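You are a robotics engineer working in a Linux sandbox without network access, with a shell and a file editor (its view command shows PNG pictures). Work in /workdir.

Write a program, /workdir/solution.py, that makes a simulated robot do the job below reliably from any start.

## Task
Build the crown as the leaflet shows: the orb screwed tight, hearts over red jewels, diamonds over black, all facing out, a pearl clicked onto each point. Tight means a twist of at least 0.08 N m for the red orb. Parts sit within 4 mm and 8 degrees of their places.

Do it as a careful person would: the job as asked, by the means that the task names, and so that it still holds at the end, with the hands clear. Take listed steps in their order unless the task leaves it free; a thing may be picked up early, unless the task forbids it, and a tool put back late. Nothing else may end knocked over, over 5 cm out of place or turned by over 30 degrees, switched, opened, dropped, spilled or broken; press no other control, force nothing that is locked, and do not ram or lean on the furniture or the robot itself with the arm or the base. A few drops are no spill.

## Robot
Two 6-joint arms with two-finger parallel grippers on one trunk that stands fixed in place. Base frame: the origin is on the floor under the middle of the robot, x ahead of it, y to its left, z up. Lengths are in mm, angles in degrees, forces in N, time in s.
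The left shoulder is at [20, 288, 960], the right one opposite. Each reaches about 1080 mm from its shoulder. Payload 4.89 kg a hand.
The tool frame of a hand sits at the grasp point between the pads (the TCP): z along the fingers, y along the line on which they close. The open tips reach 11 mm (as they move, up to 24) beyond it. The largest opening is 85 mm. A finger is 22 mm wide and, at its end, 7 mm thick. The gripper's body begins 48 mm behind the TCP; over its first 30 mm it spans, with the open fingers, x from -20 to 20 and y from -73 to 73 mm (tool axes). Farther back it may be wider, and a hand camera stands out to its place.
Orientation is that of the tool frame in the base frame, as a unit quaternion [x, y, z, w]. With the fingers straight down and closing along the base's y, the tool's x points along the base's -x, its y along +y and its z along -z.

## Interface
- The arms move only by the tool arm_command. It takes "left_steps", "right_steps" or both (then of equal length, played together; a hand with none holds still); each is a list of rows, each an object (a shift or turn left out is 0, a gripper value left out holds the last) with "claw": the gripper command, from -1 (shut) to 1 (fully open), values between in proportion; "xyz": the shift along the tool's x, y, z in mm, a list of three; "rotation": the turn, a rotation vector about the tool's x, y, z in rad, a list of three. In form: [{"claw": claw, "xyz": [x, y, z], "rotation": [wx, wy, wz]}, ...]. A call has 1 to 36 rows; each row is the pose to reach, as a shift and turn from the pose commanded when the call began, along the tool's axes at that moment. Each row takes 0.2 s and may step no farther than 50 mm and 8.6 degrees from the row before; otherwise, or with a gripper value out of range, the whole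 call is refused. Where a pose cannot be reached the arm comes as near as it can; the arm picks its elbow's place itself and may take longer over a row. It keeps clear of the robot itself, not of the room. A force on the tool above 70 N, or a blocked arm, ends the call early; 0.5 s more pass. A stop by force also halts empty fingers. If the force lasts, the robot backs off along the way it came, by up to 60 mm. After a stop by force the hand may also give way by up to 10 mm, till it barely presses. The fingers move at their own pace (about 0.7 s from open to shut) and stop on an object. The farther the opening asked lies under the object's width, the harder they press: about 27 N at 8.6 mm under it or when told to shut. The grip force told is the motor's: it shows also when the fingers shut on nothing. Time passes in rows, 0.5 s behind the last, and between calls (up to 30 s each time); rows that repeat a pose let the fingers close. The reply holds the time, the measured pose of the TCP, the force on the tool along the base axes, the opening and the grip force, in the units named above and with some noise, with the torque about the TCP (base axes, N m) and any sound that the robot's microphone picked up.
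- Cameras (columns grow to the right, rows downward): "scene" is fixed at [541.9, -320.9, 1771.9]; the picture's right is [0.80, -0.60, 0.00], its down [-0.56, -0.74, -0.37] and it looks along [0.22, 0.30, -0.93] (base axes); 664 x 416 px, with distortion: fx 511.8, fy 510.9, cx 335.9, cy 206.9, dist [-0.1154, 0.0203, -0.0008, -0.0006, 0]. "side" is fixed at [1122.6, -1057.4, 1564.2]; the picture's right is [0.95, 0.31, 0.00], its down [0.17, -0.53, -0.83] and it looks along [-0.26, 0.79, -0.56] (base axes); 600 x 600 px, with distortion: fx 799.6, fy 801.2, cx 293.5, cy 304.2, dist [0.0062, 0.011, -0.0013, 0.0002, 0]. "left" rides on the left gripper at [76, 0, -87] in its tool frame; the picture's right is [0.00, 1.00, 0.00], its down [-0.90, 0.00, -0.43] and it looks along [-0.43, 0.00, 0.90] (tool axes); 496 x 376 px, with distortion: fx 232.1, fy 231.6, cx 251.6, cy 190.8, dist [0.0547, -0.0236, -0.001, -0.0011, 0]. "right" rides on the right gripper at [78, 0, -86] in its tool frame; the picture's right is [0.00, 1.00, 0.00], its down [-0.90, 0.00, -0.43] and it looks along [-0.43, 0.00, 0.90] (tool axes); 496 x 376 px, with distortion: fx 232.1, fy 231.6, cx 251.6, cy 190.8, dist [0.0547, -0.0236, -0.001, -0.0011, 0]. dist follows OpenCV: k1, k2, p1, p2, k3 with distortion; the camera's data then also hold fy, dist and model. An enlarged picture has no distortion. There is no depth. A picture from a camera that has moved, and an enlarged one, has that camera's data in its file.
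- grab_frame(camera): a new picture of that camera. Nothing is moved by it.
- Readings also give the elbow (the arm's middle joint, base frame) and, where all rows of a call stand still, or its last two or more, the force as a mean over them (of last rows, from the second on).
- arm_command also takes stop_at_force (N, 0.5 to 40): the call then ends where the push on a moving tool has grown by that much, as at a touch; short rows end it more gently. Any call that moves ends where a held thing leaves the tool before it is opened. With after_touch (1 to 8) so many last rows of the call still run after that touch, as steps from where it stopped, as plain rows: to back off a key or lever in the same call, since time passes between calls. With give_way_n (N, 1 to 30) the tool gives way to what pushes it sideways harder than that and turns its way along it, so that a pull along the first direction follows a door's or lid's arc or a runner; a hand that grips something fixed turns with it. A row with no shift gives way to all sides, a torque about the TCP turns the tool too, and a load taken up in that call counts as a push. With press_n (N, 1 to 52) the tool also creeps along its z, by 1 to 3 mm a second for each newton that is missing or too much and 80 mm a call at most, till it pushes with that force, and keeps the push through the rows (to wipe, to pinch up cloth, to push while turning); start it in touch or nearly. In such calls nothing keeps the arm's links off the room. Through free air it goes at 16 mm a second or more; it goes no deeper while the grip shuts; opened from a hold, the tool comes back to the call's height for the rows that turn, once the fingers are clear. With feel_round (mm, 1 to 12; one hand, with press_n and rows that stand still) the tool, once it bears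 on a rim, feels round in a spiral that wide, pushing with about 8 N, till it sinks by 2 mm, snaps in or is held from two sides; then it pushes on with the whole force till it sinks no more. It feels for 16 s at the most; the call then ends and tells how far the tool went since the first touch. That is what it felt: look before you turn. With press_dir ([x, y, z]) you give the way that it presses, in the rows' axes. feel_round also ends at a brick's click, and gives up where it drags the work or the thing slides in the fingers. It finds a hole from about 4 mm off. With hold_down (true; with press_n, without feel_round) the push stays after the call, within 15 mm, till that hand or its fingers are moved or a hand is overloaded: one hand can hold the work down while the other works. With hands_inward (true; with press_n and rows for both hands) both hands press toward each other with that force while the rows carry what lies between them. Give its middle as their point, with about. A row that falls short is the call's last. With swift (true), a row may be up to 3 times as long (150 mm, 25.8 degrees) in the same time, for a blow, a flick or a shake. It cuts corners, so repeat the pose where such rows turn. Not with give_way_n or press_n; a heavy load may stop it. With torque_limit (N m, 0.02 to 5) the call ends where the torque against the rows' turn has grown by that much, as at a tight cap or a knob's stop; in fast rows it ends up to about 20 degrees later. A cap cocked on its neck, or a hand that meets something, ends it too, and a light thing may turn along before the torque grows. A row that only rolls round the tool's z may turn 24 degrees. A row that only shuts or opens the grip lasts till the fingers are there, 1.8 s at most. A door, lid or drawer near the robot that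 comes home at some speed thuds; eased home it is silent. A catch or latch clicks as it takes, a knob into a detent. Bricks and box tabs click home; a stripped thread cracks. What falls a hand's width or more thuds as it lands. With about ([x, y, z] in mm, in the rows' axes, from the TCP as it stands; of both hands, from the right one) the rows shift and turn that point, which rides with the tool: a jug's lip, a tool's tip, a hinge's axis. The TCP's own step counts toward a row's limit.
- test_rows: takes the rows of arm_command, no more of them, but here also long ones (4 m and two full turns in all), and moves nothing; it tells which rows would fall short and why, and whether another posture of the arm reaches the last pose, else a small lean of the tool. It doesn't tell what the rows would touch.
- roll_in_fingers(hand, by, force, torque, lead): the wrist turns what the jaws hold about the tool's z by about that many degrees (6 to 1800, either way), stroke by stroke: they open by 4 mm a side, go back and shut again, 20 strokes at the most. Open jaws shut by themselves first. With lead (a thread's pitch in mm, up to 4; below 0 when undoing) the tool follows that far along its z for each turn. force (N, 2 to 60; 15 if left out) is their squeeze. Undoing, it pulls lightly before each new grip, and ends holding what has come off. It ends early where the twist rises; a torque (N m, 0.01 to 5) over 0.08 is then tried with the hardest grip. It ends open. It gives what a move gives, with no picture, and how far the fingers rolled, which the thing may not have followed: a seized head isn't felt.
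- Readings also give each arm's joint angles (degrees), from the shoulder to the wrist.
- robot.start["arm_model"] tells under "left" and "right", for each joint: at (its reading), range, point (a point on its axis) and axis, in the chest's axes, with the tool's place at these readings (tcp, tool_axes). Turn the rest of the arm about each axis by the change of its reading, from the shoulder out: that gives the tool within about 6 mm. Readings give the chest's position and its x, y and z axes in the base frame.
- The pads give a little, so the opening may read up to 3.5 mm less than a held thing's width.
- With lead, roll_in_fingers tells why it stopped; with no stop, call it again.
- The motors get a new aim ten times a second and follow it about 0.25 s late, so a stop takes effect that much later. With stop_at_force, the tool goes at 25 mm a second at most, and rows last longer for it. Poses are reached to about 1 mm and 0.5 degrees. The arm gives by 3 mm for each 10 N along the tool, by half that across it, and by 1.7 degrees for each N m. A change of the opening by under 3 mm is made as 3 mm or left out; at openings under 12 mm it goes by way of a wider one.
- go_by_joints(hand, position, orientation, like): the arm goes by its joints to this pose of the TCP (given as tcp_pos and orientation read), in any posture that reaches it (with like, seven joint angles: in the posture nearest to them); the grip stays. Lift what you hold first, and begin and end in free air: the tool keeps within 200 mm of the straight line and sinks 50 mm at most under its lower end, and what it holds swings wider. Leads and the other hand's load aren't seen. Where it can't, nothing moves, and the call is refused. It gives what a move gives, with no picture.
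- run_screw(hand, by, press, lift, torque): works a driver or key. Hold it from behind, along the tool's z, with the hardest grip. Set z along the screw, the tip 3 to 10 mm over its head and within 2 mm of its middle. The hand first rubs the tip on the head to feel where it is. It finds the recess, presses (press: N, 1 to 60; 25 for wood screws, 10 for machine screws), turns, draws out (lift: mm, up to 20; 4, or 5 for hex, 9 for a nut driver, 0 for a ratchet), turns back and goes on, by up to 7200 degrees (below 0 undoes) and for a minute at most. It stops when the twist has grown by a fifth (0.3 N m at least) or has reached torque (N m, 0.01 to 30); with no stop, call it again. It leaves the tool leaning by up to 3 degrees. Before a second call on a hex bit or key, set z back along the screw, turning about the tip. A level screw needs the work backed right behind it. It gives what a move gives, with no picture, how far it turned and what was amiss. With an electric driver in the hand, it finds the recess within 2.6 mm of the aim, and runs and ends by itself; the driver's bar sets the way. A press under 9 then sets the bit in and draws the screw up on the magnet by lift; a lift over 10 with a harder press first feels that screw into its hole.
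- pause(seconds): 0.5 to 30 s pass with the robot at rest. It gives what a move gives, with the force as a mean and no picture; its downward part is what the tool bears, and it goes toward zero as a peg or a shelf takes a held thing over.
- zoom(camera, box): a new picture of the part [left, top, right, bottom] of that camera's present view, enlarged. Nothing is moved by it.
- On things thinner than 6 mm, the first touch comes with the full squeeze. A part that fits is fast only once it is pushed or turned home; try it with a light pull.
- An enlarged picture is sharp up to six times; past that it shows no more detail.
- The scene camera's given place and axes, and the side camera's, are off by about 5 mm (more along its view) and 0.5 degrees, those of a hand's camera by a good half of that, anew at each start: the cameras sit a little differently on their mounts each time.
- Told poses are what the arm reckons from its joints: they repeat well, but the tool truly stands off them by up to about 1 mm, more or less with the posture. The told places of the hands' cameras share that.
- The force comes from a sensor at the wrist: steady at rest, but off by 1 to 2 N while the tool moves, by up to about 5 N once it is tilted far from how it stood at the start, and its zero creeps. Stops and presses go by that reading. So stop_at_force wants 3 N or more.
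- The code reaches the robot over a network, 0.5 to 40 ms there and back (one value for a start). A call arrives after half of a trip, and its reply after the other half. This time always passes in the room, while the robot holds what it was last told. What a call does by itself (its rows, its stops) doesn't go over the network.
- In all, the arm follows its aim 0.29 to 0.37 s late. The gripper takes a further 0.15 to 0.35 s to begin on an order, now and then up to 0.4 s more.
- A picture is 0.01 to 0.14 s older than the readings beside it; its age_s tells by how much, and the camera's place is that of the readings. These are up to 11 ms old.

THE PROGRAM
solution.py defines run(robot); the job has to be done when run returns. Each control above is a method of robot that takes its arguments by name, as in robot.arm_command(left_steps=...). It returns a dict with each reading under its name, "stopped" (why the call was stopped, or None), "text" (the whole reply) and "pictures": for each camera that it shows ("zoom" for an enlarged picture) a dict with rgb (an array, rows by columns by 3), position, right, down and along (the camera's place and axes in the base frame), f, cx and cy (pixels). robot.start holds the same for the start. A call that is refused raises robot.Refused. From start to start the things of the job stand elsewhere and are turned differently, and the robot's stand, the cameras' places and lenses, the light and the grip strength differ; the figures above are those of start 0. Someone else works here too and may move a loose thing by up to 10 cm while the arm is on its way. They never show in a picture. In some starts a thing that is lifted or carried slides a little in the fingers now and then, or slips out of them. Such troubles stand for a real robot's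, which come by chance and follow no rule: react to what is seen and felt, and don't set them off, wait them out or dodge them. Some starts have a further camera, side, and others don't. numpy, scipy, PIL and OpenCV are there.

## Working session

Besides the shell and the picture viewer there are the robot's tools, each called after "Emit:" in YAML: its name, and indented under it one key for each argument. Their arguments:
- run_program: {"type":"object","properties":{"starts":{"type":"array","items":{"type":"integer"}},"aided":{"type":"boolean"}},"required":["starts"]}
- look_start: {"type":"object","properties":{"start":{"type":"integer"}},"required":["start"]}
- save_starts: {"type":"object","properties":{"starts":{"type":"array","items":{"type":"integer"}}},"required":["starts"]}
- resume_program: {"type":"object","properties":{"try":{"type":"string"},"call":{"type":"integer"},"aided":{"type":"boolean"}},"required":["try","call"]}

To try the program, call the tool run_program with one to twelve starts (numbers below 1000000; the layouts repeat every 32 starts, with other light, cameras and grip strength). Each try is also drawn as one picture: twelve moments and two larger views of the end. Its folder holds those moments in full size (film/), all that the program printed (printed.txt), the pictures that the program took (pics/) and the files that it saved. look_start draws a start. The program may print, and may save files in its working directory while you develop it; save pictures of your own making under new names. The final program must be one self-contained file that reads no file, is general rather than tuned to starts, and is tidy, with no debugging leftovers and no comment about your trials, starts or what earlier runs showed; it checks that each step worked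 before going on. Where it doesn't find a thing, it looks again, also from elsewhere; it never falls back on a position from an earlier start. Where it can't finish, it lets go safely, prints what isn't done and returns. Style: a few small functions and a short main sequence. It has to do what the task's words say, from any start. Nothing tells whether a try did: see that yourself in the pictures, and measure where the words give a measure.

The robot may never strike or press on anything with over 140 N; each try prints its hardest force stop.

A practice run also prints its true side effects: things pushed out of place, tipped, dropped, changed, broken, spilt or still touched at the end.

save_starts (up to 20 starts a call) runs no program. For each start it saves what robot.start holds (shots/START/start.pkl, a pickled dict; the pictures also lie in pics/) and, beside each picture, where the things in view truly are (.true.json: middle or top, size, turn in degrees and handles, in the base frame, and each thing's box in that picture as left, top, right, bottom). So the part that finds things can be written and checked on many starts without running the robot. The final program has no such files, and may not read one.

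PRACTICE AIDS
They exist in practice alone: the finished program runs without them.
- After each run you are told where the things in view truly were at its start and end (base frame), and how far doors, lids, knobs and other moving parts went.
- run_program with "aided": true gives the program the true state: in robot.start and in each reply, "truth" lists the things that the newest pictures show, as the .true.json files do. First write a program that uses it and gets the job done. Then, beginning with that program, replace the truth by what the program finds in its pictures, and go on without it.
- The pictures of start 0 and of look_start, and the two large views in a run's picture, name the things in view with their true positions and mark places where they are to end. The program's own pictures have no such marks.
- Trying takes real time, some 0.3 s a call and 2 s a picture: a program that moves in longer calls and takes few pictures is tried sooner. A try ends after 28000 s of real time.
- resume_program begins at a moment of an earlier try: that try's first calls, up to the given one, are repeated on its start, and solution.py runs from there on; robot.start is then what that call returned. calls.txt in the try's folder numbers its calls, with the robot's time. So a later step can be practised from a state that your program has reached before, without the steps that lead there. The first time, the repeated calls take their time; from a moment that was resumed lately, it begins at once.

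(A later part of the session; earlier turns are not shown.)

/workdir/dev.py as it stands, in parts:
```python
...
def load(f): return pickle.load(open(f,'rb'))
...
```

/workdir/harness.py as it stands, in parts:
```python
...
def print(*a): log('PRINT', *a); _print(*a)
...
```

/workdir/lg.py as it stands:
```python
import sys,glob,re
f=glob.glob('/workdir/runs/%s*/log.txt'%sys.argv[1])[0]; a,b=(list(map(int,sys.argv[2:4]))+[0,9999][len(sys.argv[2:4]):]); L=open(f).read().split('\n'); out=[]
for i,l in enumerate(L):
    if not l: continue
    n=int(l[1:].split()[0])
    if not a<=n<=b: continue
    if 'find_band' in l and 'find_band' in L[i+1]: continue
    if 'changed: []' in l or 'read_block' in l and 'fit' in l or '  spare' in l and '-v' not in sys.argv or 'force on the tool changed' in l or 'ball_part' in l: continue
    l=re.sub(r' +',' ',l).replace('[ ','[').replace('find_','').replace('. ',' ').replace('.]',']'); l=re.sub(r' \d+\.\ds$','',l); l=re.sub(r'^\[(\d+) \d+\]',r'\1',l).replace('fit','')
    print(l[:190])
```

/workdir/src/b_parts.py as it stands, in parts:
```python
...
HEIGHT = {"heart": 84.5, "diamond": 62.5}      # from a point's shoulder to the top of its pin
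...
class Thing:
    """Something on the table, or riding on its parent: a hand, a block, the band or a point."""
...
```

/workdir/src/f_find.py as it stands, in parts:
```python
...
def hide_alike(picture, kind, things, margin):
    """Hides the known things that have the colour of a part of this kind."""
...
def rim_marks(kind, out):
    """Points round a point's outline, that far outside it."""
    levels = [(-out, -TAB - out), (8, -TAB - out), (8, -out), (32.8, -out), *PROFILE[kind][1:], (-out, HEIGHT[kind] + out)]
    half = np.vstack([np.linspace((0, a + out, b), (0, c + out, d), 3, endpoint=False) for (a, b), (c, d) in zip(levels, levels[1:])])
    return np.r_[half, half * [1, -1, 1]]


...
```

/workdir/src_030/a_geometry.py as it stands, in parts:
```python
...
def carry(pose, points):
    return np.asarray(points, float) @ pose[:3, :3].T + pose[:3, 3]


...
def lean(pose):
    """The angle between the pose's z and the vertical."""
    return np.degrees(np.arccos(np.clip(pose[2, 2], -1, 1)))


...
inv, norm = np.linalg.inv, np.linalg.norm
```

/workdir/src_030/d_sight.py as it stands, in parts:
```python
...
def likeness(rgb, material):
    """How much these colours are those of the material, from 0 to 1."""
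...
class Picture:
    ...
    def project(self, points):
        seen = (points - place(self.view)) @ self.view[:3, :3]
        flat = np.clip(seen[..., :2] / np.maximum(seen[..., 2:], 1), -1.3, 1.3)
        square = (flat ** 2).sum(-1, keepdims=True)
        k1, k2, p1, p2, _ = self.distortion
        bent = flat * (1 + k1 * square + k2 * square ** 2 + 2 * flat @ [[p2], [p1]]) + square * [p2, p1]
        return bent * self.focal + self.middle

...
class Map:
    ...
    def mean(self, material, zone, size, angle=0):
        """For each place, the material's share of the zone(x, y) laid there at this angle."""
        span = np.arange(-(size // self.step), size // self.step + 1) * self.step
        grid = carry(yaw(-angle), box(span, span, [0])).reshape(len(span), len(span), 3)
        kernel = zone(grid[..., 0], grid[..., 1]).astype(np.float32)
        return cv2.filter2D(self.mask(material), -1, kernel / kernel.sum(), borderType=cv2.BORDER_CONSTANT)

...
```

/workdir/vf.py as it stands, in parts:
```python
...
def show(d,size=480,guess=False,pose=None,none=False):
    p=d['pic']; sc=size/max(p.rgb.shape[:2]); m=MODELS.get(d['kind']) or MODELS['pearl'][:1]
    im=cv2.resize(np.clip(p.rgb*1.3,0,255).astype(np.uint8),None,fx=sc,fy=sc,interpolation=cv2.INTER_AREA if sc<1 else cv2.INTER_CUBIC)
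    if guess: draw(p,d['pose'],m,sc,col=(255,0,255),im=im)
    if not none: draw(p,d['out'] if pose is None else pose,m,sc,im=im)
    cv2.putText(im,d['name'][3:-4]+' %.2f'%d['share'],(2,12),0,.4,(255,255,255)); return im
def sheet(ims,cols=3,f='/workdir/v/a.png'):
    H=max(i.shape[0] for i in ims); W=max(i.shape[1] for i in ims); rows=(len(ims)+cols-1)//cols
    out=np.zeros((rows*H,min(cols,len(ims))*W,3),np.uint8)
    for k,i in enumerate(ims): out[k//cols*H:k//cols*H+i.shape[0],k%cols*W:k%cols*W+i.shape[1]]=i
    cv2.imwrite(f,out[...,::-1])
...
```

```bash
cd /workdir; python3 lg.py 031_start199 480 700 | grep -v "read_block\|inspect_block\|-> \[\|spot_chan" | sed 's/np.float64//; s/array//' | cut -c1-175
```

```text
495 065_match_diamond [700.4 -89.1] (([635.3, -39.5, 740.4]), (0.99), 'err [2 -0.2 -1.6] dyaw -35.1 lean 84.6/87')
495 turn_crown 
495 rearrange 
500 066_point_diamond q 0.76 d [3.1 -1.4 -0.8] [1 -1.6 3.1] err [0.1 0.1 1.5] dyaw -8.7 lean 86.2/87
502 touch True off [0.3 -0.4 5.6] F [1.1 1.1 -1.3] Tz -0.04 w 24.5
505 -> (True, 16.0)
505 lay_down 
509 touch False off [0.2 -0.6 1 ] F [-0.8 1.4 4.2] Tz 0.16 w 16.0
511 == survey; left: d d d
514 changed: [('amond point', [679, 129, 744], 90, 87)]
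523 067_match_diamond [700.1 129.4] (([702.1, 53.4, 742.5]), (0.97), 'err [2.1 -0.7 -1.2] dyaw -130.1 lean 81.1/84')
523 turn_crown 
523 rearrange 
527 068_point_diamond q 0.78 d [1.7 -0.4 -2.1] [-1.4 -2.6 -6 ] err [-0.3 -0.6 0.3] dyaw -145.2 lean 83.8/84
529 touch True off [-0.2 0.2 6.4] F [-0.7 1.1 2.1] Tz -0.08 w 24.0
532 -> (True, 16.3)
532 lay_down 
536 touch True off [1 -0.1 1.9] F [1.1 0.9 -0.7] Tz 0.07 w 16.3
538 == survey; left: d d d
541 changed: [('amond point', [679, -173, 744], -109, 88)]
551 069_match_diamond [699.2 -180.3] (([699.7, -180.1, 741.8]), (1.0), 'err [0.7 -0.1 -1.2] dyaw -168.8 lean 87.3/88')
555 070_point_diamond q 0.72 d [2.9 -0.1 0.8] [0.2 -1.3 -3.7] err [0.1 -0 1.8] dyaw 113.4 lean 88.6/88
557 touch True off [-0.3 -0.5 3.8] F [-0.5 1.5 1.6] Tz -0.14 w 24.5
560 -> (True, 10.9)
560 put_on diamond [712.9 -44.9 786.2]
564 071_hanging_point_diamond q 0.72 d [0.5 0.3 -0 ] [0.7 0.7 6 ] err [-0.5 -0.5 0.4] dyaw -179.3 lean 1.0/2 SLIDE
565 072_band_band q 0.51 d [1.5 0.7 0.3] [-0.1 -0.2 0.1] err [-0.7 -0.8 0.8] dyaw -0.2 lean 0.2/0
565 -> False
565 put_on diamond [712.1 -46.5 786.5]
567 073_hanging_point_diamond q 0.72 d [-0.3 0.1 -0.1] [0.1 0.2 -0.2] err [0.2 -0.3 0.3] dyaw -179.5 lean 0.2/0 
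568 074_band_band q 0.48 d [0.1 0.1 0.2] [-0.1 -0.1 -0.1] err [-0.8 -0.9 0.7] dyaw -0.3 lean 0.2/0
571 touch False off [-0.3 0.6 0.5] F [-0.5 1.9 1.2] Tz -0.17 w 10.9
572 touch False off [-0.6 0.8 1.1] F [-1.8 1.7 3.2] Tz -0.09 w 10.9
575 075_point_diamond q 0.50 d [2.8 -0.6 1.5] [-0.1 -1 0.7] err [-2 -0.1 2.2] dyaw -179.6 lean 1.2/0
575 -> True
575 == survey; left: d d d
578 changed: [('amond point', [712, -45, 807], 70, 0)]
588 076_match_diamond [699.2 -180.3] (([725.6, -122.2, 785.9]), (0.02), 'err [14.9 -78.2 0.1] dyaw -118.1 lean 4.5/0')
591 077_point_diamond q 0.44 d [2.8 -0.4 0 ] [-0.2 -1.2 -0.5] err [0.1 -1.2 2.2] dyaw -0.2 lean 0.2/0
593 touch False off [-0.2 0.3 -0.4] F [-1.3 1.7 0.5] Tz 0.09 w 18.4
596 -> (True, 6.0)
596 put_on diamond [712 -46.4 786.5]
600 078_held_point_diamond q 0.62 d [-1.2 0.2 -1 ] [0 0.7 -0.3] err [0.3 -0.3 0 ] dyaw 0.6 lean 0.4/1 
601 079_band_band q 0.79 d [-0.6 -1.6 0.3] [-0 0.1 0.2] err [0.5 0.8 0.8] dyaw -0.1 lean 0.1/0
603 touch False off [-0.7 -0.2 1.7] F [0.5 0.3 1.3] Tz 0.0 w 6.0
606 080_point_diamond q 0.58 d [0.4 0.3 0.9] [-0.2 -0.1 -0.8] err [0.7 -0.3 1.4] dyaw 0.1 lean 0.3/0
606 -> True
606 == survey; left: d d
609 changed: [('amond point', [710, -45, 807], -111, 0)]
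622 081_match_diamond [725.6 -122.2] (([717.5, -49.5, 757.3]), (0.15), 'err [3.9 -7.4 -29 ] dyaw -165.5 lean 12.5/0')
622 turn_crown 
622 rearrange 
626 touch False off [0.4 0.3 -0.4] F [0.4 -0.5 1 ] Tz -0.01 w 23.6
629 -> (True, 6.0)
629 put_aside 
629 lay_down 
632 FORCED DROP diamond [676 3.3 798.3]
632 PRINT Trouble: forced drop
634 == survey; left: d d
637 changed: [('crown band', [713, -64, 776], -99, 0), ('heart point', [740, -135, 818], 21, 0), ('heart point', [637, -52, 818], -99, 0), ('amond point', [379, -499, 1041], 1
640 083_band_band q 0.42 d [0 0 -0] [-0 -0 0.3] err [-0.1 0.8 0.3] dyaw -59.8 lean 0.0/0
640 put_on diamond [740.3 -134.1 785.7]
645 084_held_point_diamond q 0.37 d [-0.4 0 0 ] [0 -0 0] err [-8.7 -2 10.9] dyaw -172.9 lean 0.2/7 
645 PRINT Trouble: the diamond in the fingers cannot be made out
647 == survey; left: d d
650 put_on diamond [740.3 -134.1 785.7]
653 085_held_point_diamond q 0.37 d [-0 -0 0] [0 -0 -0] err [-8.2 -3.1 11 ] dyaw -173.0 lean 0.2/7 
653 PRINT Trouble: the diamond in the fingers cannot be made out
655 == survey; left: d d
658 put_aside 
658 lay_down 
660 touch True off [-0.4 0.1 13.9] F [-0.4 0.3 0.5] Tz 0.0 w 4.8
662 == survey; left: d d
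664 changed: [('amond point', [664, -211, 781], 173, 0)]
674 086_match_diamond [658.2 -209.6] (([664.6, -211.2, 758.1]), (0.01), 'err [0.1 -0.5 -1.6] dyaw -0.3 lean 1.3/0')
674 turn_crown 
674 rearrange 
677 touch False off [0.1 -0.5 0.4] F [-0.8 0 0.5] Tz 0.0 w 23.6
680 -> (True, 10.9)
680 put_aside 
680 lay_down 
682 touch False off [-0.1 0.5 0.1] F [-0.7 0.2 0 ] Tz 0.01 w 10.9
684 == survey; left: d d
687 changed: [('amond point', [829, -169, 781], -180, 0)]
695 087_match_diamond [829.5 -169.8] (([829.1, -170.3, 758.5]), (0.01), 'err [-0.5 -1.4 -1.3] dyaw -0.3 lean 1.6/0')
695 turn_crown 
695 rearrange 
698 touch False off [-0.4 -0.3 0.4] F [-0.9 0.1 0 ] Tz -0.01 w 24.5
```

```bash
cd /workdir; export OMP_NUM_THREADS=1; python3 lg.py 031_start199 130 480 | grep "changed\|PRINT\|DROP\|make_room\|drag\|match" | sed 's/np.float64//; s/array//' | cut -c1-200; cat > mt.py <<'E'
from vf import *
def getmatch(f):
    d=load(f); pics=[]
    for v in d['pics']:
        p=Picture.__new__(Picture); vars(p).update(v); p.rgb=p.rgb.astype(np.float32); p.hidden=p.hidden.copy(); pics.append(p)
    d['pictures']=pics; d['known']=[Thing(k,p) for k,p in d['things']]; return d
def err(d,pose):
    k=d['kind']; mid=carry(pose,[0,0,{'heart':32.25,'diamond':21.25}.get(k,0)]); T=[t for t in d['truth'] if k in t['name']]
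    if not T: return 999,0
    t=min(T,key=lambda t:norm(mid-t['centre'])); return norm(mid-t['centre']),(lean(pose)-t['tilt'])*(k in HEIGHT)
def showm(d,pose=None,size=330):
    return [show(dict(pic=p,kind=('whole ' if d['kind'] in HEIGHT else '')+d['kind'],out=d['out'] if pose is None else pose,name='    '*2,share=0),size,none=d['out'] is None and pose is None) for p in d['pictures']]
E
cat > t_m.py <<'E'
from mt import *
R=[]
for f in sorted(glob.glob('runs/031*/fit*_match_[hd]*.pkl')):
    d=getmatch(f); k=d['kind']
    if d['out'] is None: continue
    s=[]
    for p in d['pictures']:
        hide_alike(p,k,d['known'],3); g=likeness(p.rgb,'gold').astype(np.float32)
        def at(m,o): return cv2.remap(m,p.project(carry(d['out'],rim_marks(k,o)))[None].astype(np.float32),None,1).mean()
        m=(g*(1-.4*p.hidden)).astype(np.float32)
        s.append((at(m,-1)-.4*at(m,4),at(g,-1),at((g*(1-p.hidden)).astype(np.float32),-1)))
    e=err(d,d['out']); R.append((np.mean(s,0),np.min(s,0)[1],e,f[9:-4],norm(carry(d['out'],[0,0,20])[:2]-d['spot'][:2])))
for r in sorted(R,key=lambda r:r[0][0])[:32]: print(r[0],'%.2f'%r[1],np.round(r[2]),r[3],round(r[4]))
E
python3 t_m.py
```

```text
135 FORCED DROP heart [762.4 78.2 862.8]
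135 PRINT Trouble: forced drop
140 changed: [('heart point', [835, 164, 754], -41, 102)]
157 023_match_heart [762.4 78.2] (([812.5, 143.3, 758.8]), (0.8), 'err [1.2 0.3 -1.4] dyaw -113.0 lean 101.2/102')
173 changed: [('heart point', [669, 26, 744], 111, 88)]
183 025_match_heart [697.8 39.9] (([699.9, 36.7, 740.8]), (1.0), 'err [0.8 -0.8 -2 ] dyaw -58.5 lean 87.9/88')
205 changed: [('heart point', [778, 3, 818], -176, 0)]
216 FORCED DROP heart [746.5 -167.9 854 ]
216 PRINT Trouble: forced drop
220 changed: [('heart point', [771, -245, 764], 106, 106)]
239 033_match_heart [746.5 -167.9] (([762.9, -216.1, 773.5]), (0.03), 'err [-0.7 -1.4 1.2] dyaw 178.0 lean 104.8/106')
253 changed: [('heart point', [692, 1, 744], 112, 89)]
263 034_match_heart [659.8 30.9] (([664.3, -11.1, 740.9]), (1.0), 'err [2.2 0.1 -1.3] dyaw 173.9 lean 86.9/89')
280 changed: [('heart point', [667, 110, 744], -90, 89)]
290 036_match_heart [699.9 110.4] (([699.5, 110 , 742.7]), (1.0), 'err [0.2 0 -0.7] dyaw -147.5 lean 89.0/89')
315 changed: [('heart point', [721, -117, 818], 125, 0)]
336 changed: [('heart point', [720, -116, 818], -56, 0)]
352 changed: [('crown band', [783, -73, 776], 21, 0), ('heart point', [832, -13, 818], 141, 0), ('heart point', [708, -60, 818], -99, 0), ('red orb', [783, -73, 823], -141, 0)]
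363 FORCED DROP heart [899.7 97.6 882.9]
363 PRINT Trouble: forced drop
368 changed: [('heart point', [885, 95, 769], -99, 90)]
385 051_match_heart [899.7 97.6] (([856 , 99 , 766.1]), (1.0), 'err [2.8 -1 -2.4] dyaw 44.3 lean 89.2/90')
401 changed: [('heart point', [670, 29, 748], 110, 93), ('amond point', [721, 54, 747], 89, 84)]
411 053_match_heart [699.3 40.2] (([701.7, 39.9, 747.3]), (1.0), 'err [1.6 -0.5 -2.5] dyaw -122.8 lean 93.1/93')
426 changed: [('crown band', [784, -72, 776], -50, 0), ('heart point', [856, -99, 818], 70, 0), ('heart point', [771, 3, 818], -170, 0), ('red orb', [784, -72, 823], 148, 0)]
436 057_match_heart [701.7 39.9] (([701.7, 39.7, 747.1]), (1.0), 'err [1.6 -0.6 -2.3] dyaw -117.3 lean 92.5/93')
459 changed: [('heart point', [725, -121, 818], -50, 0)]
470 FORCED DROP diamond [700.4 -89.1 943.5]
470 PRINT Trouble: forced drop
475 changed: [('amond point', [648, -24, 744], -43, 87)]
[0.37 0.89 0.  ] 0.86 [30. 12.] start199/fit081_match_diamond 71
[0.38 0.52 0.49] 0.22 [ 59. -54.] start194/fit050_match_heart 120
[0.41 0.91 0.  ] 0.80 [80.  5.] start199/fit076_match_diamond 63
[0.42 0.93 0.1 ] 0.86 [15. 38.] start222/fit056_match_heart 51
[0.43 0.84 0.24] 0.76 [19. 58.] start222/fit071_match_heart 18
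[0.44 0.83 0.25] 0.75 [17. 63.] start222/fit067_match_heart 16
[0.44 0.84 0.25] 0.77 [20. 57.] start222/fit063_match_heart 17
[0.45 0.84 0.23] 0.77 [19. 58.] start222/fit059_match_heart 7
[0.45 0.78 0.25] 0.58 [ 4. -2.] start222/fit075_match_heart 44
[0.46 0.65 0.62] 0.49 [ 51. -70.] start208/fit056_match_heart 115
[0.5  0.64 0.64] 0.56 [ 55. -56.] start213/fit027_match_heart 105
[0.52 0.81 0.34] 0.61 [1. 5.] start203/fit086_match_diamond 17
[0.56 0.89 0.46] 0.81 [ 1. -1.] start208/fit091_match_diamond 27
[0.57 0.93 0.48] 0.88 [173.  10.] start199/fit095_match_diamond 4
[0.58 0.97 0.44] 0.93 [173.   4.] start199/fit098_match_diamond 4
[0.59 0.88 0.41] 0.68 [3. 1.] start203/fit057_match_diamond 27
[0.62 0.8  0.57] 0.60 [ 2. -0.] start205/fit101_match_diamond 67
[0.64 0.79 0.79] 0.55 [ 2. -1.] start199/fit033_match_heart 70
[0.66 0.9  0.59] 0.78 [ 2. -0.] start208/fit087_match_diamond 63
[0.67 0.72 0.66] 0.33 [3. 2.] start199/fit088_match_diamond 1
[0.69 0.94 0.54] 0.91 [ 4. -4.] start203/fit061_match_diamond 23
[0.69 0.96 0.57] 0.95 [4. 4.] start203/fit062_match_diamond 61
[0.69 0.74 0.74] 0.34 [2. 1.] start199/fit086_match_diamond 6
[0.71 0.75 0.75] 0.40 [2. 2.] start199/fit087_match_diamond 1
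[0.71 0.72 0.72] 0.52 [2. 0.] start194/fit021_match_heart 108
[0.73 0.77 0.77] 0.50 [0. 1.] start203/fit087_match_diamond 3
[0.74 0.79 0.79] 0.54 [1. 2.] start203/fit088_match_diamond 1
[0.74 0.8  0.8 ] 0.51 [1. 1.] start203/fit091_match_diamond 1
[0.74 0.84 0.74] 0.73 [1. 2.] start213/fit059_match_heart 113
[0.75 0.79 0.79] 0.55 [1. 1.] start203/fit089_match_diamond 2
[0.76 0.81 0.81] 0.56 [1. 1.] start203/fit092_match_diamond 2
[0.76 0.82 0.82] 0.59 [1. 1.] start203/fit090_match_diamond 1
```

```bash
cd /workdir; export OMP_NUM_THREADS=1; python3 lg.py 031_start222 360 520 | grep -v "read_block\|inspect_block\|-> \[\|spot_chan" | sed 's/np.float64//; s/array//' | cut -c1-175 | tail -42; python3 - <<'E'
from mt import *
sheet(sum([showm(getmatch(glob.glob('runs/031_start%s_match*'%f)[0])) for f in ('222/fit056','222/fit063','222/fit075','203/fit086')],[]),4*0+3)
E
```

```text
377 touch False off [0.4 0.1 0.9] F [0 0 1.8] Tz 0.02 w 10.8
380 049_point_heart q 0.62 d [1.3 -0.3 0.9] [0.1 0.9 -0 ] err [0.5 0.7 1.1] dyaw -0.1 lean 0.7/0
380 -> True
380 == survey; left: h d d d
383 changed: [('heart point', [897, 81, 818], 169, 0)]
383 turn_crown 
393 052_band_band q 0.73 d [-0 -0 0.1] [-0 0 0] err [-0.4 0.6 0.9] dyaw -0.3 lean 0.1/0
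393 == survey; left: h d d d
396 changed: [('crown band', [883, 5, 776], -100, 0), ('heart point', [932, 64, 818], 140, 0), ('heart point', [807, 19, 818], -100, 0), ('red orb', [883, 5, 823], 81, 0)]
399 053_point_heart q 0.72 d [0.1 -0.8 0.4] [-0 0 0.1] err [0.3 -0.3 0.6] dyaw -0.0 lean 0.0/0
401 touch False off [-0.3 -0.2 0.1] F [0.2 0.1 0 ] Tz 0.0 w 17.7
404 -> (True, 3.9)
404 put_on heart [908.2 -66 786.2]
408 ! ['heard: thud']
409 FORCED DROP heart [936.7 -16.6 954.6]
409 PRINT Trouble: forced drop
411 == survey; left: h d d d
414 changed: [('heart point', [951, 29, 797], 29, 65)]
435 056_match_heart [936.7 -16.6] (([941.1, 54.1, 811.2]), (0.28), 'err [-11.2 -6.3 7 ] dyaw 54.7 lean 102.8/65')
435 turn_crown 
435 rearrange 
438 touch False off [0 -0.1 -0.2] F [0.4 -1.4 -0.1] Tz 0.1 w 24.0
439 PRINT Trouble: the heart is not in the fingers
441 == survey; left: h d d d
462 059_match_heart [940.9 54 ] (([935.4, 63.9, 828.7]), (0.75), 'err [-10.9 6.3 14.1] dyaw 23.5 lean 123.2/65')
462 turn_crown 
462 rearrange 
465 060_point_heart q 0.11 d [1 1.3 1.2] [1.7 2.2 -2.4] err [-11 4.4 14.8] dyaw 28.4 lean 122.0/65
465 PRINT Trouble: the heart is not where it was expected
467 == survey; left: h d d d
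488 063_match_heart [935.4 63.9] (([933.8, 64.1, 827.3]), (0.76), 'err [-13.3 6.1 13.1] dyaw 20.8 lean 122.2/65')
488 turn_crown 
488 rearrange 
491 064_point_heart q 0.13 d [-1 4.6 3 ] [-0.4 -0.2 -0.7] err [-17.5 2.4 12.4] dyaw 21.4 lean 122.3/65
491 PRINT Trouble: the heart is not where it was expected
493 == survey; left: h d d d
514 067_match_heart [933.8 64.1] (([933.9, 64.2, 825.7]), (0.74), 'err [-12.2 8.4 8.8] dyaw 11.1 lean 128.2/65')
514 turn_crown 
514 rearrange 
517 068_point_heart q 0.11 d [-0.5 0.5 0.6] [1.4 -2.1 1 ] err [-12.7 8.2 8 ] dyaw 8.7 lean 130.6/65
517 PRINT Trouble: the heart is not where it was expected
519 == survey; left: h d d d
```

View /workdir/v/a.png

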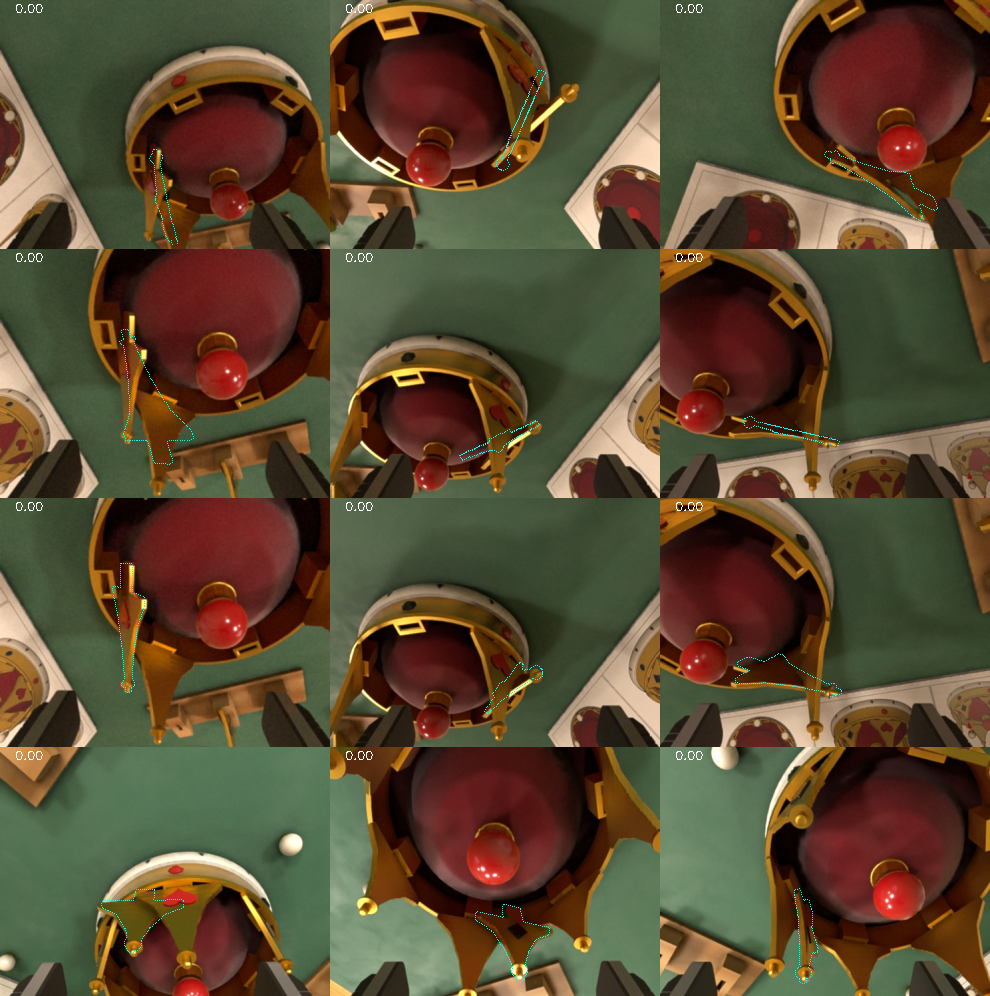

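```bash
cd /workdir && wc -l src/*.py && cat src/a_geometry.py src/b_parts.py src/c_arm.py
```

```text
   89 src/a_geometry.py
  161 src/b_parts.py
   99 src/c_arm.py
  170 src/d_sight.py
   97 src/e_hand.py
  313 src/f_find.py
  182 src/g_bench.py
  160 src/h_plan.py
  346 src/i_steps.py
 1617 total
"""Builds the costume crown: the orb, three hearts, three diamonds, six pearls.

Lengths are in mm and angles in degrees. A pose is a 4x4 matrix in the base frame.
"""
import collections
import contextlib
import copy
import functools
import itertools

import cv2
import numpy as np
from scipy.ndimage import gaussian_filter1d, maximum_filter1d
from scipy.spatial import ConvexHull, cKDTree
from scipy.spatial.transform import Rotation

TABLE = 740.0


class Trouble(Exception):
    """A step did not work out; the bench is looked over again before the next try."""


# ---------------------------------------------------------------- poses

def shift(x=0.0, y=0.0, z=0.0):
    pose = np.eye(4)
    pose[:3, 3] = x, y, z
    return pose


def spin(rotvec):
    pose = np.eye(4)
    pose[:3, :3] = Rotation.from_rotvec(rotvec, degrees=True).as_matrix()
    return pose


def yaw(angle):
    return spin([0, 0, angle])


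def pitch(angle):
    return spin([0, angle, 0])


def raised(pose, height):
    return shift(z=height) @ pose


def carry(pose, points):
    return np.asarray(points, float) @ pose[:3, :3].T + pose[:3, 3]


def place(pose):
    return pose[:3, 3]


def rotvec(pose):
    return Rotation.from_matrix(pose[:3, :3]).as_rotvec(degrees=True)


def azimuth(vector):
    return np.degrees(np.arctan2(vector[1], vector[0]))


def lean(pose):
    """The angle between the pose's z and the vertical."""
    return np.degrees(np.arccos(np.clip(pose[2, 2], -1, 1)))


def levelled(pose, height=0.0):
    """The pose set upright at this height over the table."""
    return shift(*place(pose)[:2], TABLE + height) @ yaw(azimuth(pose[:3, 0]))


def differs(pose, other, distance, angle):
    return norm(place(pose) - place(other)) > distance or norm(rotvec(inv(other) @ pose)) > angle


def wrap(angle, period=360):
    return (angle + period / 2) % period - period / 2


def pointing(heading, tilt):
    """Fingers down, then tilted toward heading; with tilt > 0 the camera is on the lower side."""
    return yaw(heading) @ pitch(180 - tilt)


inv, norm = np.linalg.inv, np.linalg.norm


# ---------------------------------------------------------------- the parts, as sets of convex pieces

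def box(xs, ys, zs):
    return np.array(list(itertools.product(xs, ys, zs)), float)


def lathe(*rings, count=36):
    """A body of revolution round z through the given (radius, height) rings."""
    a = np.linspace(0, 2 * np.pi, count, endpoint=False)
    return np.vstack([np.c_[r * np.cos(a), r * np.sin(a), np.full(count, z)] for r, z in rings])


def around(step, piece):
    return [carry(yaw(angle), piece) for angle in range(0, 360, step)]


def sphere(radius):
    return lathe(*[(radius * np.sin(a), radius * np.cos(a)) for a in np.linspace(0, np.pi, 31)], count=60)


def plate(levels):
    """Slabs of a point's plate, 4 thick, between the given (half width, height) levels."""
    return [np.vstack([box([-2, 2], [-w, w], [z]) for w, z in pair]) for pair in zip(levels, levels[1:])]


def tab():
    return [box([-2, 2], [-8, 8], [-TAB, 0])]


def finial(top):
    return [lathe((3.6, top - 11.3), (5.5, top - 8.2), (5.5, top - 6.5)), lathe((2.5, top - 6.5), (2.5, top - 0.6), (1.9, top))]


KIT = {"orb": 1, "heart": 3, "diamond": 3, "pearl": 6}
COLOUR = {"orb": "red", "heart": "gold", "diamond": "gold", "pearl": "pale"}
RIM, SLOT_RADIUS, WASHER, STUD = 46.0, 76.0, 63.5, 72.5
TAB, PIN, BLOCK_SEAT, BLOCK_PITCH = 20.0, 6.5, 27.0, 70.0
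HEIGHT = {"heart": 84.5, "diamond": 62.5}      # from a point's shoulder to the top of its pin
PROFILE = {"heart": [(32.8, 0), (32.8, 5.8), (19.2, 22), (9.6, 46.7), (3.6, 73.2)],
           "diamond": [(32.8, 0), (32.8, 5.8), (19.2, 15), (8.9, 34.8), (3.6, 51.2)]}
RADIUS = {"orb": 14.9, "pearl": 9.0}
FOOT = {"orb": 23.8, "pearl": 11.0}            # from a ball's middle to the underside of its gold foot
FOOT_RADIUS = {"orb": 12.0, "pearl": 7.0}
LYING = {"orb": 82.5, "pearl": 79.0}           # how far a ball's axis leans when it lies on its side

# Origins: a point's shoulder (x out of its face), a ball's middle, and the table under the band
# (x toward a red jewel) or under a block (x the way its points face).
SHAPES = {
    "heart": tab() + plate(PROFILE["heart"]) + finial(HEIGHT["heart"]),
    "diamond": tab() + plate(PROFILE["diamond"]) + finial(HEIGHT["diamond"]),
    "orb": [sphere(RADIUS["orb"]), lathe((11.8, -FOOT["orb"]), (11.8, -13))],
    "pearl": [sphere(RADIUS["pearl"]), lathe((6.5, -FOOT["pearl"]), (7.1, -6))],
    "band": around(12, box([83, 86], [-9, 9], [0, RIM])) + around(12, box([86, 91], [-9, 9], [0, 16]))
            + around(60, box([69.5, 83], [-11.5, 11.5], [RIM - TAB, RIM]))
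            + [lathe((64, 17), (56, 39), (40, 52), (13, WASHER), (3, STUD))],
    "block": [box([-105, 105], [-36, 36], [0, 7])]
             + [box([x - 8, x + 8], [-30, 30], [7, 27]) for x in (-BLOCK_PITCH, 0, BLOCK_PITCH)],
}


def band_top():
    """The faces of the band that look up: the rim, the slots' housings and the washer."""
    edge = box([82.9, 86.1], [0], [RIM])
    return (around(6, np.r_[edge, carry(yaw(6), edge)]) + around(60, box([69.5, 83.4], [-11.5, 11.5], [RIM]))
            + [lathe((12.9, WASHER))])


def point_top(kind):
    """The faces of a point that look up: the plate's two narrow edges and the finial."""
    levels = PROFILE[kind][1:]
    return [np.vstack([box([-2, 2], [side * w], [z]) for w, z in pair])
            for pair in zip(levels, levels[1:]) for side in (1, -1)] + finial(HEIGHT[kind])


# What the cameras look for: pieces with their materials.
MODELS = {
    "heart": [(piece, "gold") for piece in SHAPES["heart"][1:]],
    "diamond": [(piece, "gold") for piece in SHAPES["diamond"][1:]],
    "whole heart": [(piece, "gold") for piece in SHAPES["heart"]],
    "whole diamond": [(piece, "gold") for piece in SHAPES["diamond"]],
    "held heart": [(piece, "gold") for piece in point_top("heart")],
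    "held diamond": [(piece, "gold") for piece in point_top("diamond")],
    "orb": list(zip(SHAPES["orb"], ("glossy red", "gold"))),
    "pearl": list(zip(SHAPES["pearl"], ("white", "gold"))),
    "band": [(piece, "gold") for piece in band_top()],
    "block": [(piece, "wood") for piece in SHAPES["block"]],
    "pads": [(box([11], [44.25 * side, 49.35 * side], [-26.35, 7.9]), "pad") for side in (1, -1)],
}


def top_surface(pieces, step):
    """Points on the upper side of a shape, on a grid of the given step."""
    cloud = []
    for piece in pieces:
        faces = ConvexHull(piece).equations
        low, high = piece.min(0), piece.max(0)
        grid = box(*[np.linspace(low[i], high[i], int((high[i] - low[i]) / step) + 2) for i in (0, 1)], [0])
        upper = faces[faces[:, 2] > 1e-6]
        grid[:, 2] = (-(grid @ upper[:, :3].T + upper[:, 3]) / upper[:, 2]).min(1)
        cloud.append(grid[(grid @ faces[:, :3].T + faces[:, 3]).max(1) < 0.1])
    return np.vstack(cloud + [piece[::max(1, len(piece) // 80)] for piece in pieces])


CLOUDS = {kind: top_surface(pieces, 6 if kind in ("band", "block") else 3) for kind, pieces in SHAPES.items()}


class Thing:
    """Something on the table, or riding on its parent: a hand, a block, the band or a point."""

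    def __init__(self, kind, pose, parent=None):
        self.kind, self.parent, self.pose = kind, parent, pose
        self.seen = False  # by a hand's camera, where it is now
        self.spot = place(pose)  # where the last look over the table showed it

    @property
    def pose(self):
        return self.parent.pose @ self.local if self.parent else self.local

    @pose.setter
    def pose(self, pose):
        self.local = inv(self.parent.pose) @ pose if self.parent else pose

    def attach(self, parent):
        self.parent, self.pose = parent, self.pose

    def rides_on(self, other):
        return self is other or (self.parent is not None and self.parent.rides_on(other))

    def cloud(self):
        return carry(self.pose, CLOUDS[self.kind])


def flat(heading):
    """A point lying on its back, with its tip toward the heading."""
    return yaw(heading) @ pitch(90) @ yaw(180)


def fallen(thing):
    """Whether a thing is a loose point that lies more or less flat."""
    return thing.kind in HEIGHT and thing.parent is None and not askew(thing)


def askew(part):
    """Whether a loose part is a point that stands steeply, or a ball that is (or has to be taken to be) upside down."""
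    return part.parent is None and (lean(part.pose) > 170 if part.kind in RADIUS else part.pose[2, 0] < 0.6)


def hangs(thing):
    """Whether a held thing is a point that is pinched by its collar, not by its faces."""
    return thing.kind in HEIGHT and abs(thing.local[1, 0]) < 0.8


def collar(kind):
    return np.array([0, 0, HEIGHT[kind] - PIN - 3.5])


def slot_pose(band, index):
    """Where a point's shoulder belongs; the even slots are over red jewels."""
    return band @ yaw(60 * index) @ shift(SLOT_RADIUS, 0, RIM)


# ---------------------------------------------------------------- reach and clearance

UPPER_ARM, FOREARM, WRIST_SIDE, WRIST_LINK, HAND_LENGTH = 425.0, 392.0, 134.0, 100.0, 242.0
STRETCH_LIMIT, ROLL_LIMIT, PARK_HEIGHT = 809.0, 168.0, 1100.0


def shoulder(side):
    return np.array([60.0, 420.0 * side, 960.0])


def posture(side, pose):
    """How far the arm is stretched, the last joint's angle, and points along wrist and forearm."""
    wrist = place(pose) - HAND_LENGTH * pose[:3, 2] - shoulder(side)
    heading = np.arctan2(wrist[1], wrist[0]) + side * np.arcsin(min(1, WRIST_SIDE / norm(wrist[:2])))
    across = np.array([-np.sin(heading), np.cos(heading), 0])
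    link = np.cross(pose[:3, 2], across)
    knuckle = wrist - WRIST_LINK * link / norm(link)
    end = knuckle + side * WRIST_SIDE * across
    stretch = norm(end)
    along = (stretch ** 2 + UPPER_ARM ** 2 - FOREARM ** 2) / (2 * stretch)
    elbow = (along * end + np.sqrt(max(0, UPPER_ARM ** 2 - along ** 2)) * np.cross(end, across)) / stretch
    links = np.vstack([wrist, np.linspace(knuckle, end, 3), np.linspace(end, elbow, 7)[1:4]])
    return stretch, np.degrees(np.arctan2(-across @ pose[:3, 0], across @ pose[:3, 1])), links + shoulder(side)


def ease(side, *poses):
    """What is left of the arm's reach and roll at the worst of these poses; below 0 is out of reach."""
    states = [posture(side, pose) for pose in poses]
    return min(min(STRETCH_LIMIT - stretch, ROLL_LIMIT - abs(roll)) for stretch, roll, _ in states)


def fingertip(opening):
    """How far the fingertips stand beyond the TCP; the fingers swing on links 57.5 long."""
    return np.sqrt(57.5 ** 2 - (opening / 2 - 5.7) ** 2) - 33


def hand_boxes(opening):
    """Low and high corners of boxes round the hand's +y half, in the tool frame."""
    half, tip = opening / 2, fingertip(opening)
    return np.array([
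        [[-11, half, tip - 38], [11, half + 7.5, tip]],
        [[-8, half, tip - 38], [8, half + 13, tip - 6]],
        [[-14, 0, -32], [14, half + 38, tip - 38]],
        [[-17, 0, -52], [17, 52 + opening / 3, -32]],
        [[-20, 0, -92], [20, 64 + opening / 9, -52]],
        [[-38, 0, -250], [38, 38, -92]],
        [[-56, 0, -125], [-30, 20, -76]],
        [[38, 0, -120], [98, 17, -77]]])


@functools.cache
def hand_pieces(opening):
    return [box(*zip(low, high)) * [1, side, 1] for low, high in hand_boxes(opening) for side in (1, -1)]


def clearance(side, pose, opening, cloud):
    """The least distance from hand and arm to the cloud of obstacles."""
    near = carry(inv(pose), cloud[norm(cloud - carry(pose, [0, 0, -90]), axis=1) < 180])
    near[:, 1] = abs(near[:, 1])
    gap = 50.0
    for low, high in hand_boxes(opening):
        outside = np.maximum(low - near, near - high)
        gap = (norm(np.maximum(outside, 0), axis=1) + np.minimum(outside[:, [0, 2]].max(1), 0)
               * (outside[:, 1] < 0)).min(initial=gap)
    links = posture(side, pose)[2]
    tall = cloud[cloud[:, 2] > links[:, 2].min() - 110]
    return min([gap] + [norm(tall - link, axis=1).min(initial=200) - 60 for link in links])


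def headroom(pose, opening):
    """The height of the hand's lowest corner over the table."""
    return carry(pose, np.vstack(hand_pieces(opening)))[:, 2].min() - TABLE


def attitude(pose):
    """The tool's tilt from straight down, as a rotation vector, and its heading."""
    axis = np.cross([0, 0, -1], pose[:3, 2])
    tilt = axis * (180 - lean(pose)) / max(norm(axis), 1e-9)
    return tilt, azimuth(-(spin(-tilt) @ pose)[:3, 0])


def between(side, start, goal, step=45.0):
    """Rows from start to goal that set off and arrive gently, rolling the way that the wrist can."""
    (tilt, heading), (goal_tilt, goal_heading) = attitude(start), attitude(goal)
    roll = posture(side, goal)[1] - posture(side, start)[1]
    turn, way = roll + wrap(goal_heading - heading - roll), place(goal) - place(start)
    count = int(1.6 * max(norm(way) / step, (abs(turn) + norm(goal_tilt - tilt)) / 8.4)) + 1
    return [shift(*(place(start) + part * way)) @ spin(tilt + part * (goal_tilt - tilt)) @ pointing(heading + part * turn, 0)
            for part in (1 - np.cos(np.linspace(0, np.pi, count + 1)[1:])) / 2]


def within_reach(side, pose):
    """The pose, drawn toward the shoulder as far as the arm needs."""
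    inward = (shoulder(side) - place(pose)) * [1, 1, 0]
    while posture(side, pose)[0] > STRETCH_LIMIT:
        pose = shift(*(3 * inward / norm(inward))) @ pose
    return pose
```

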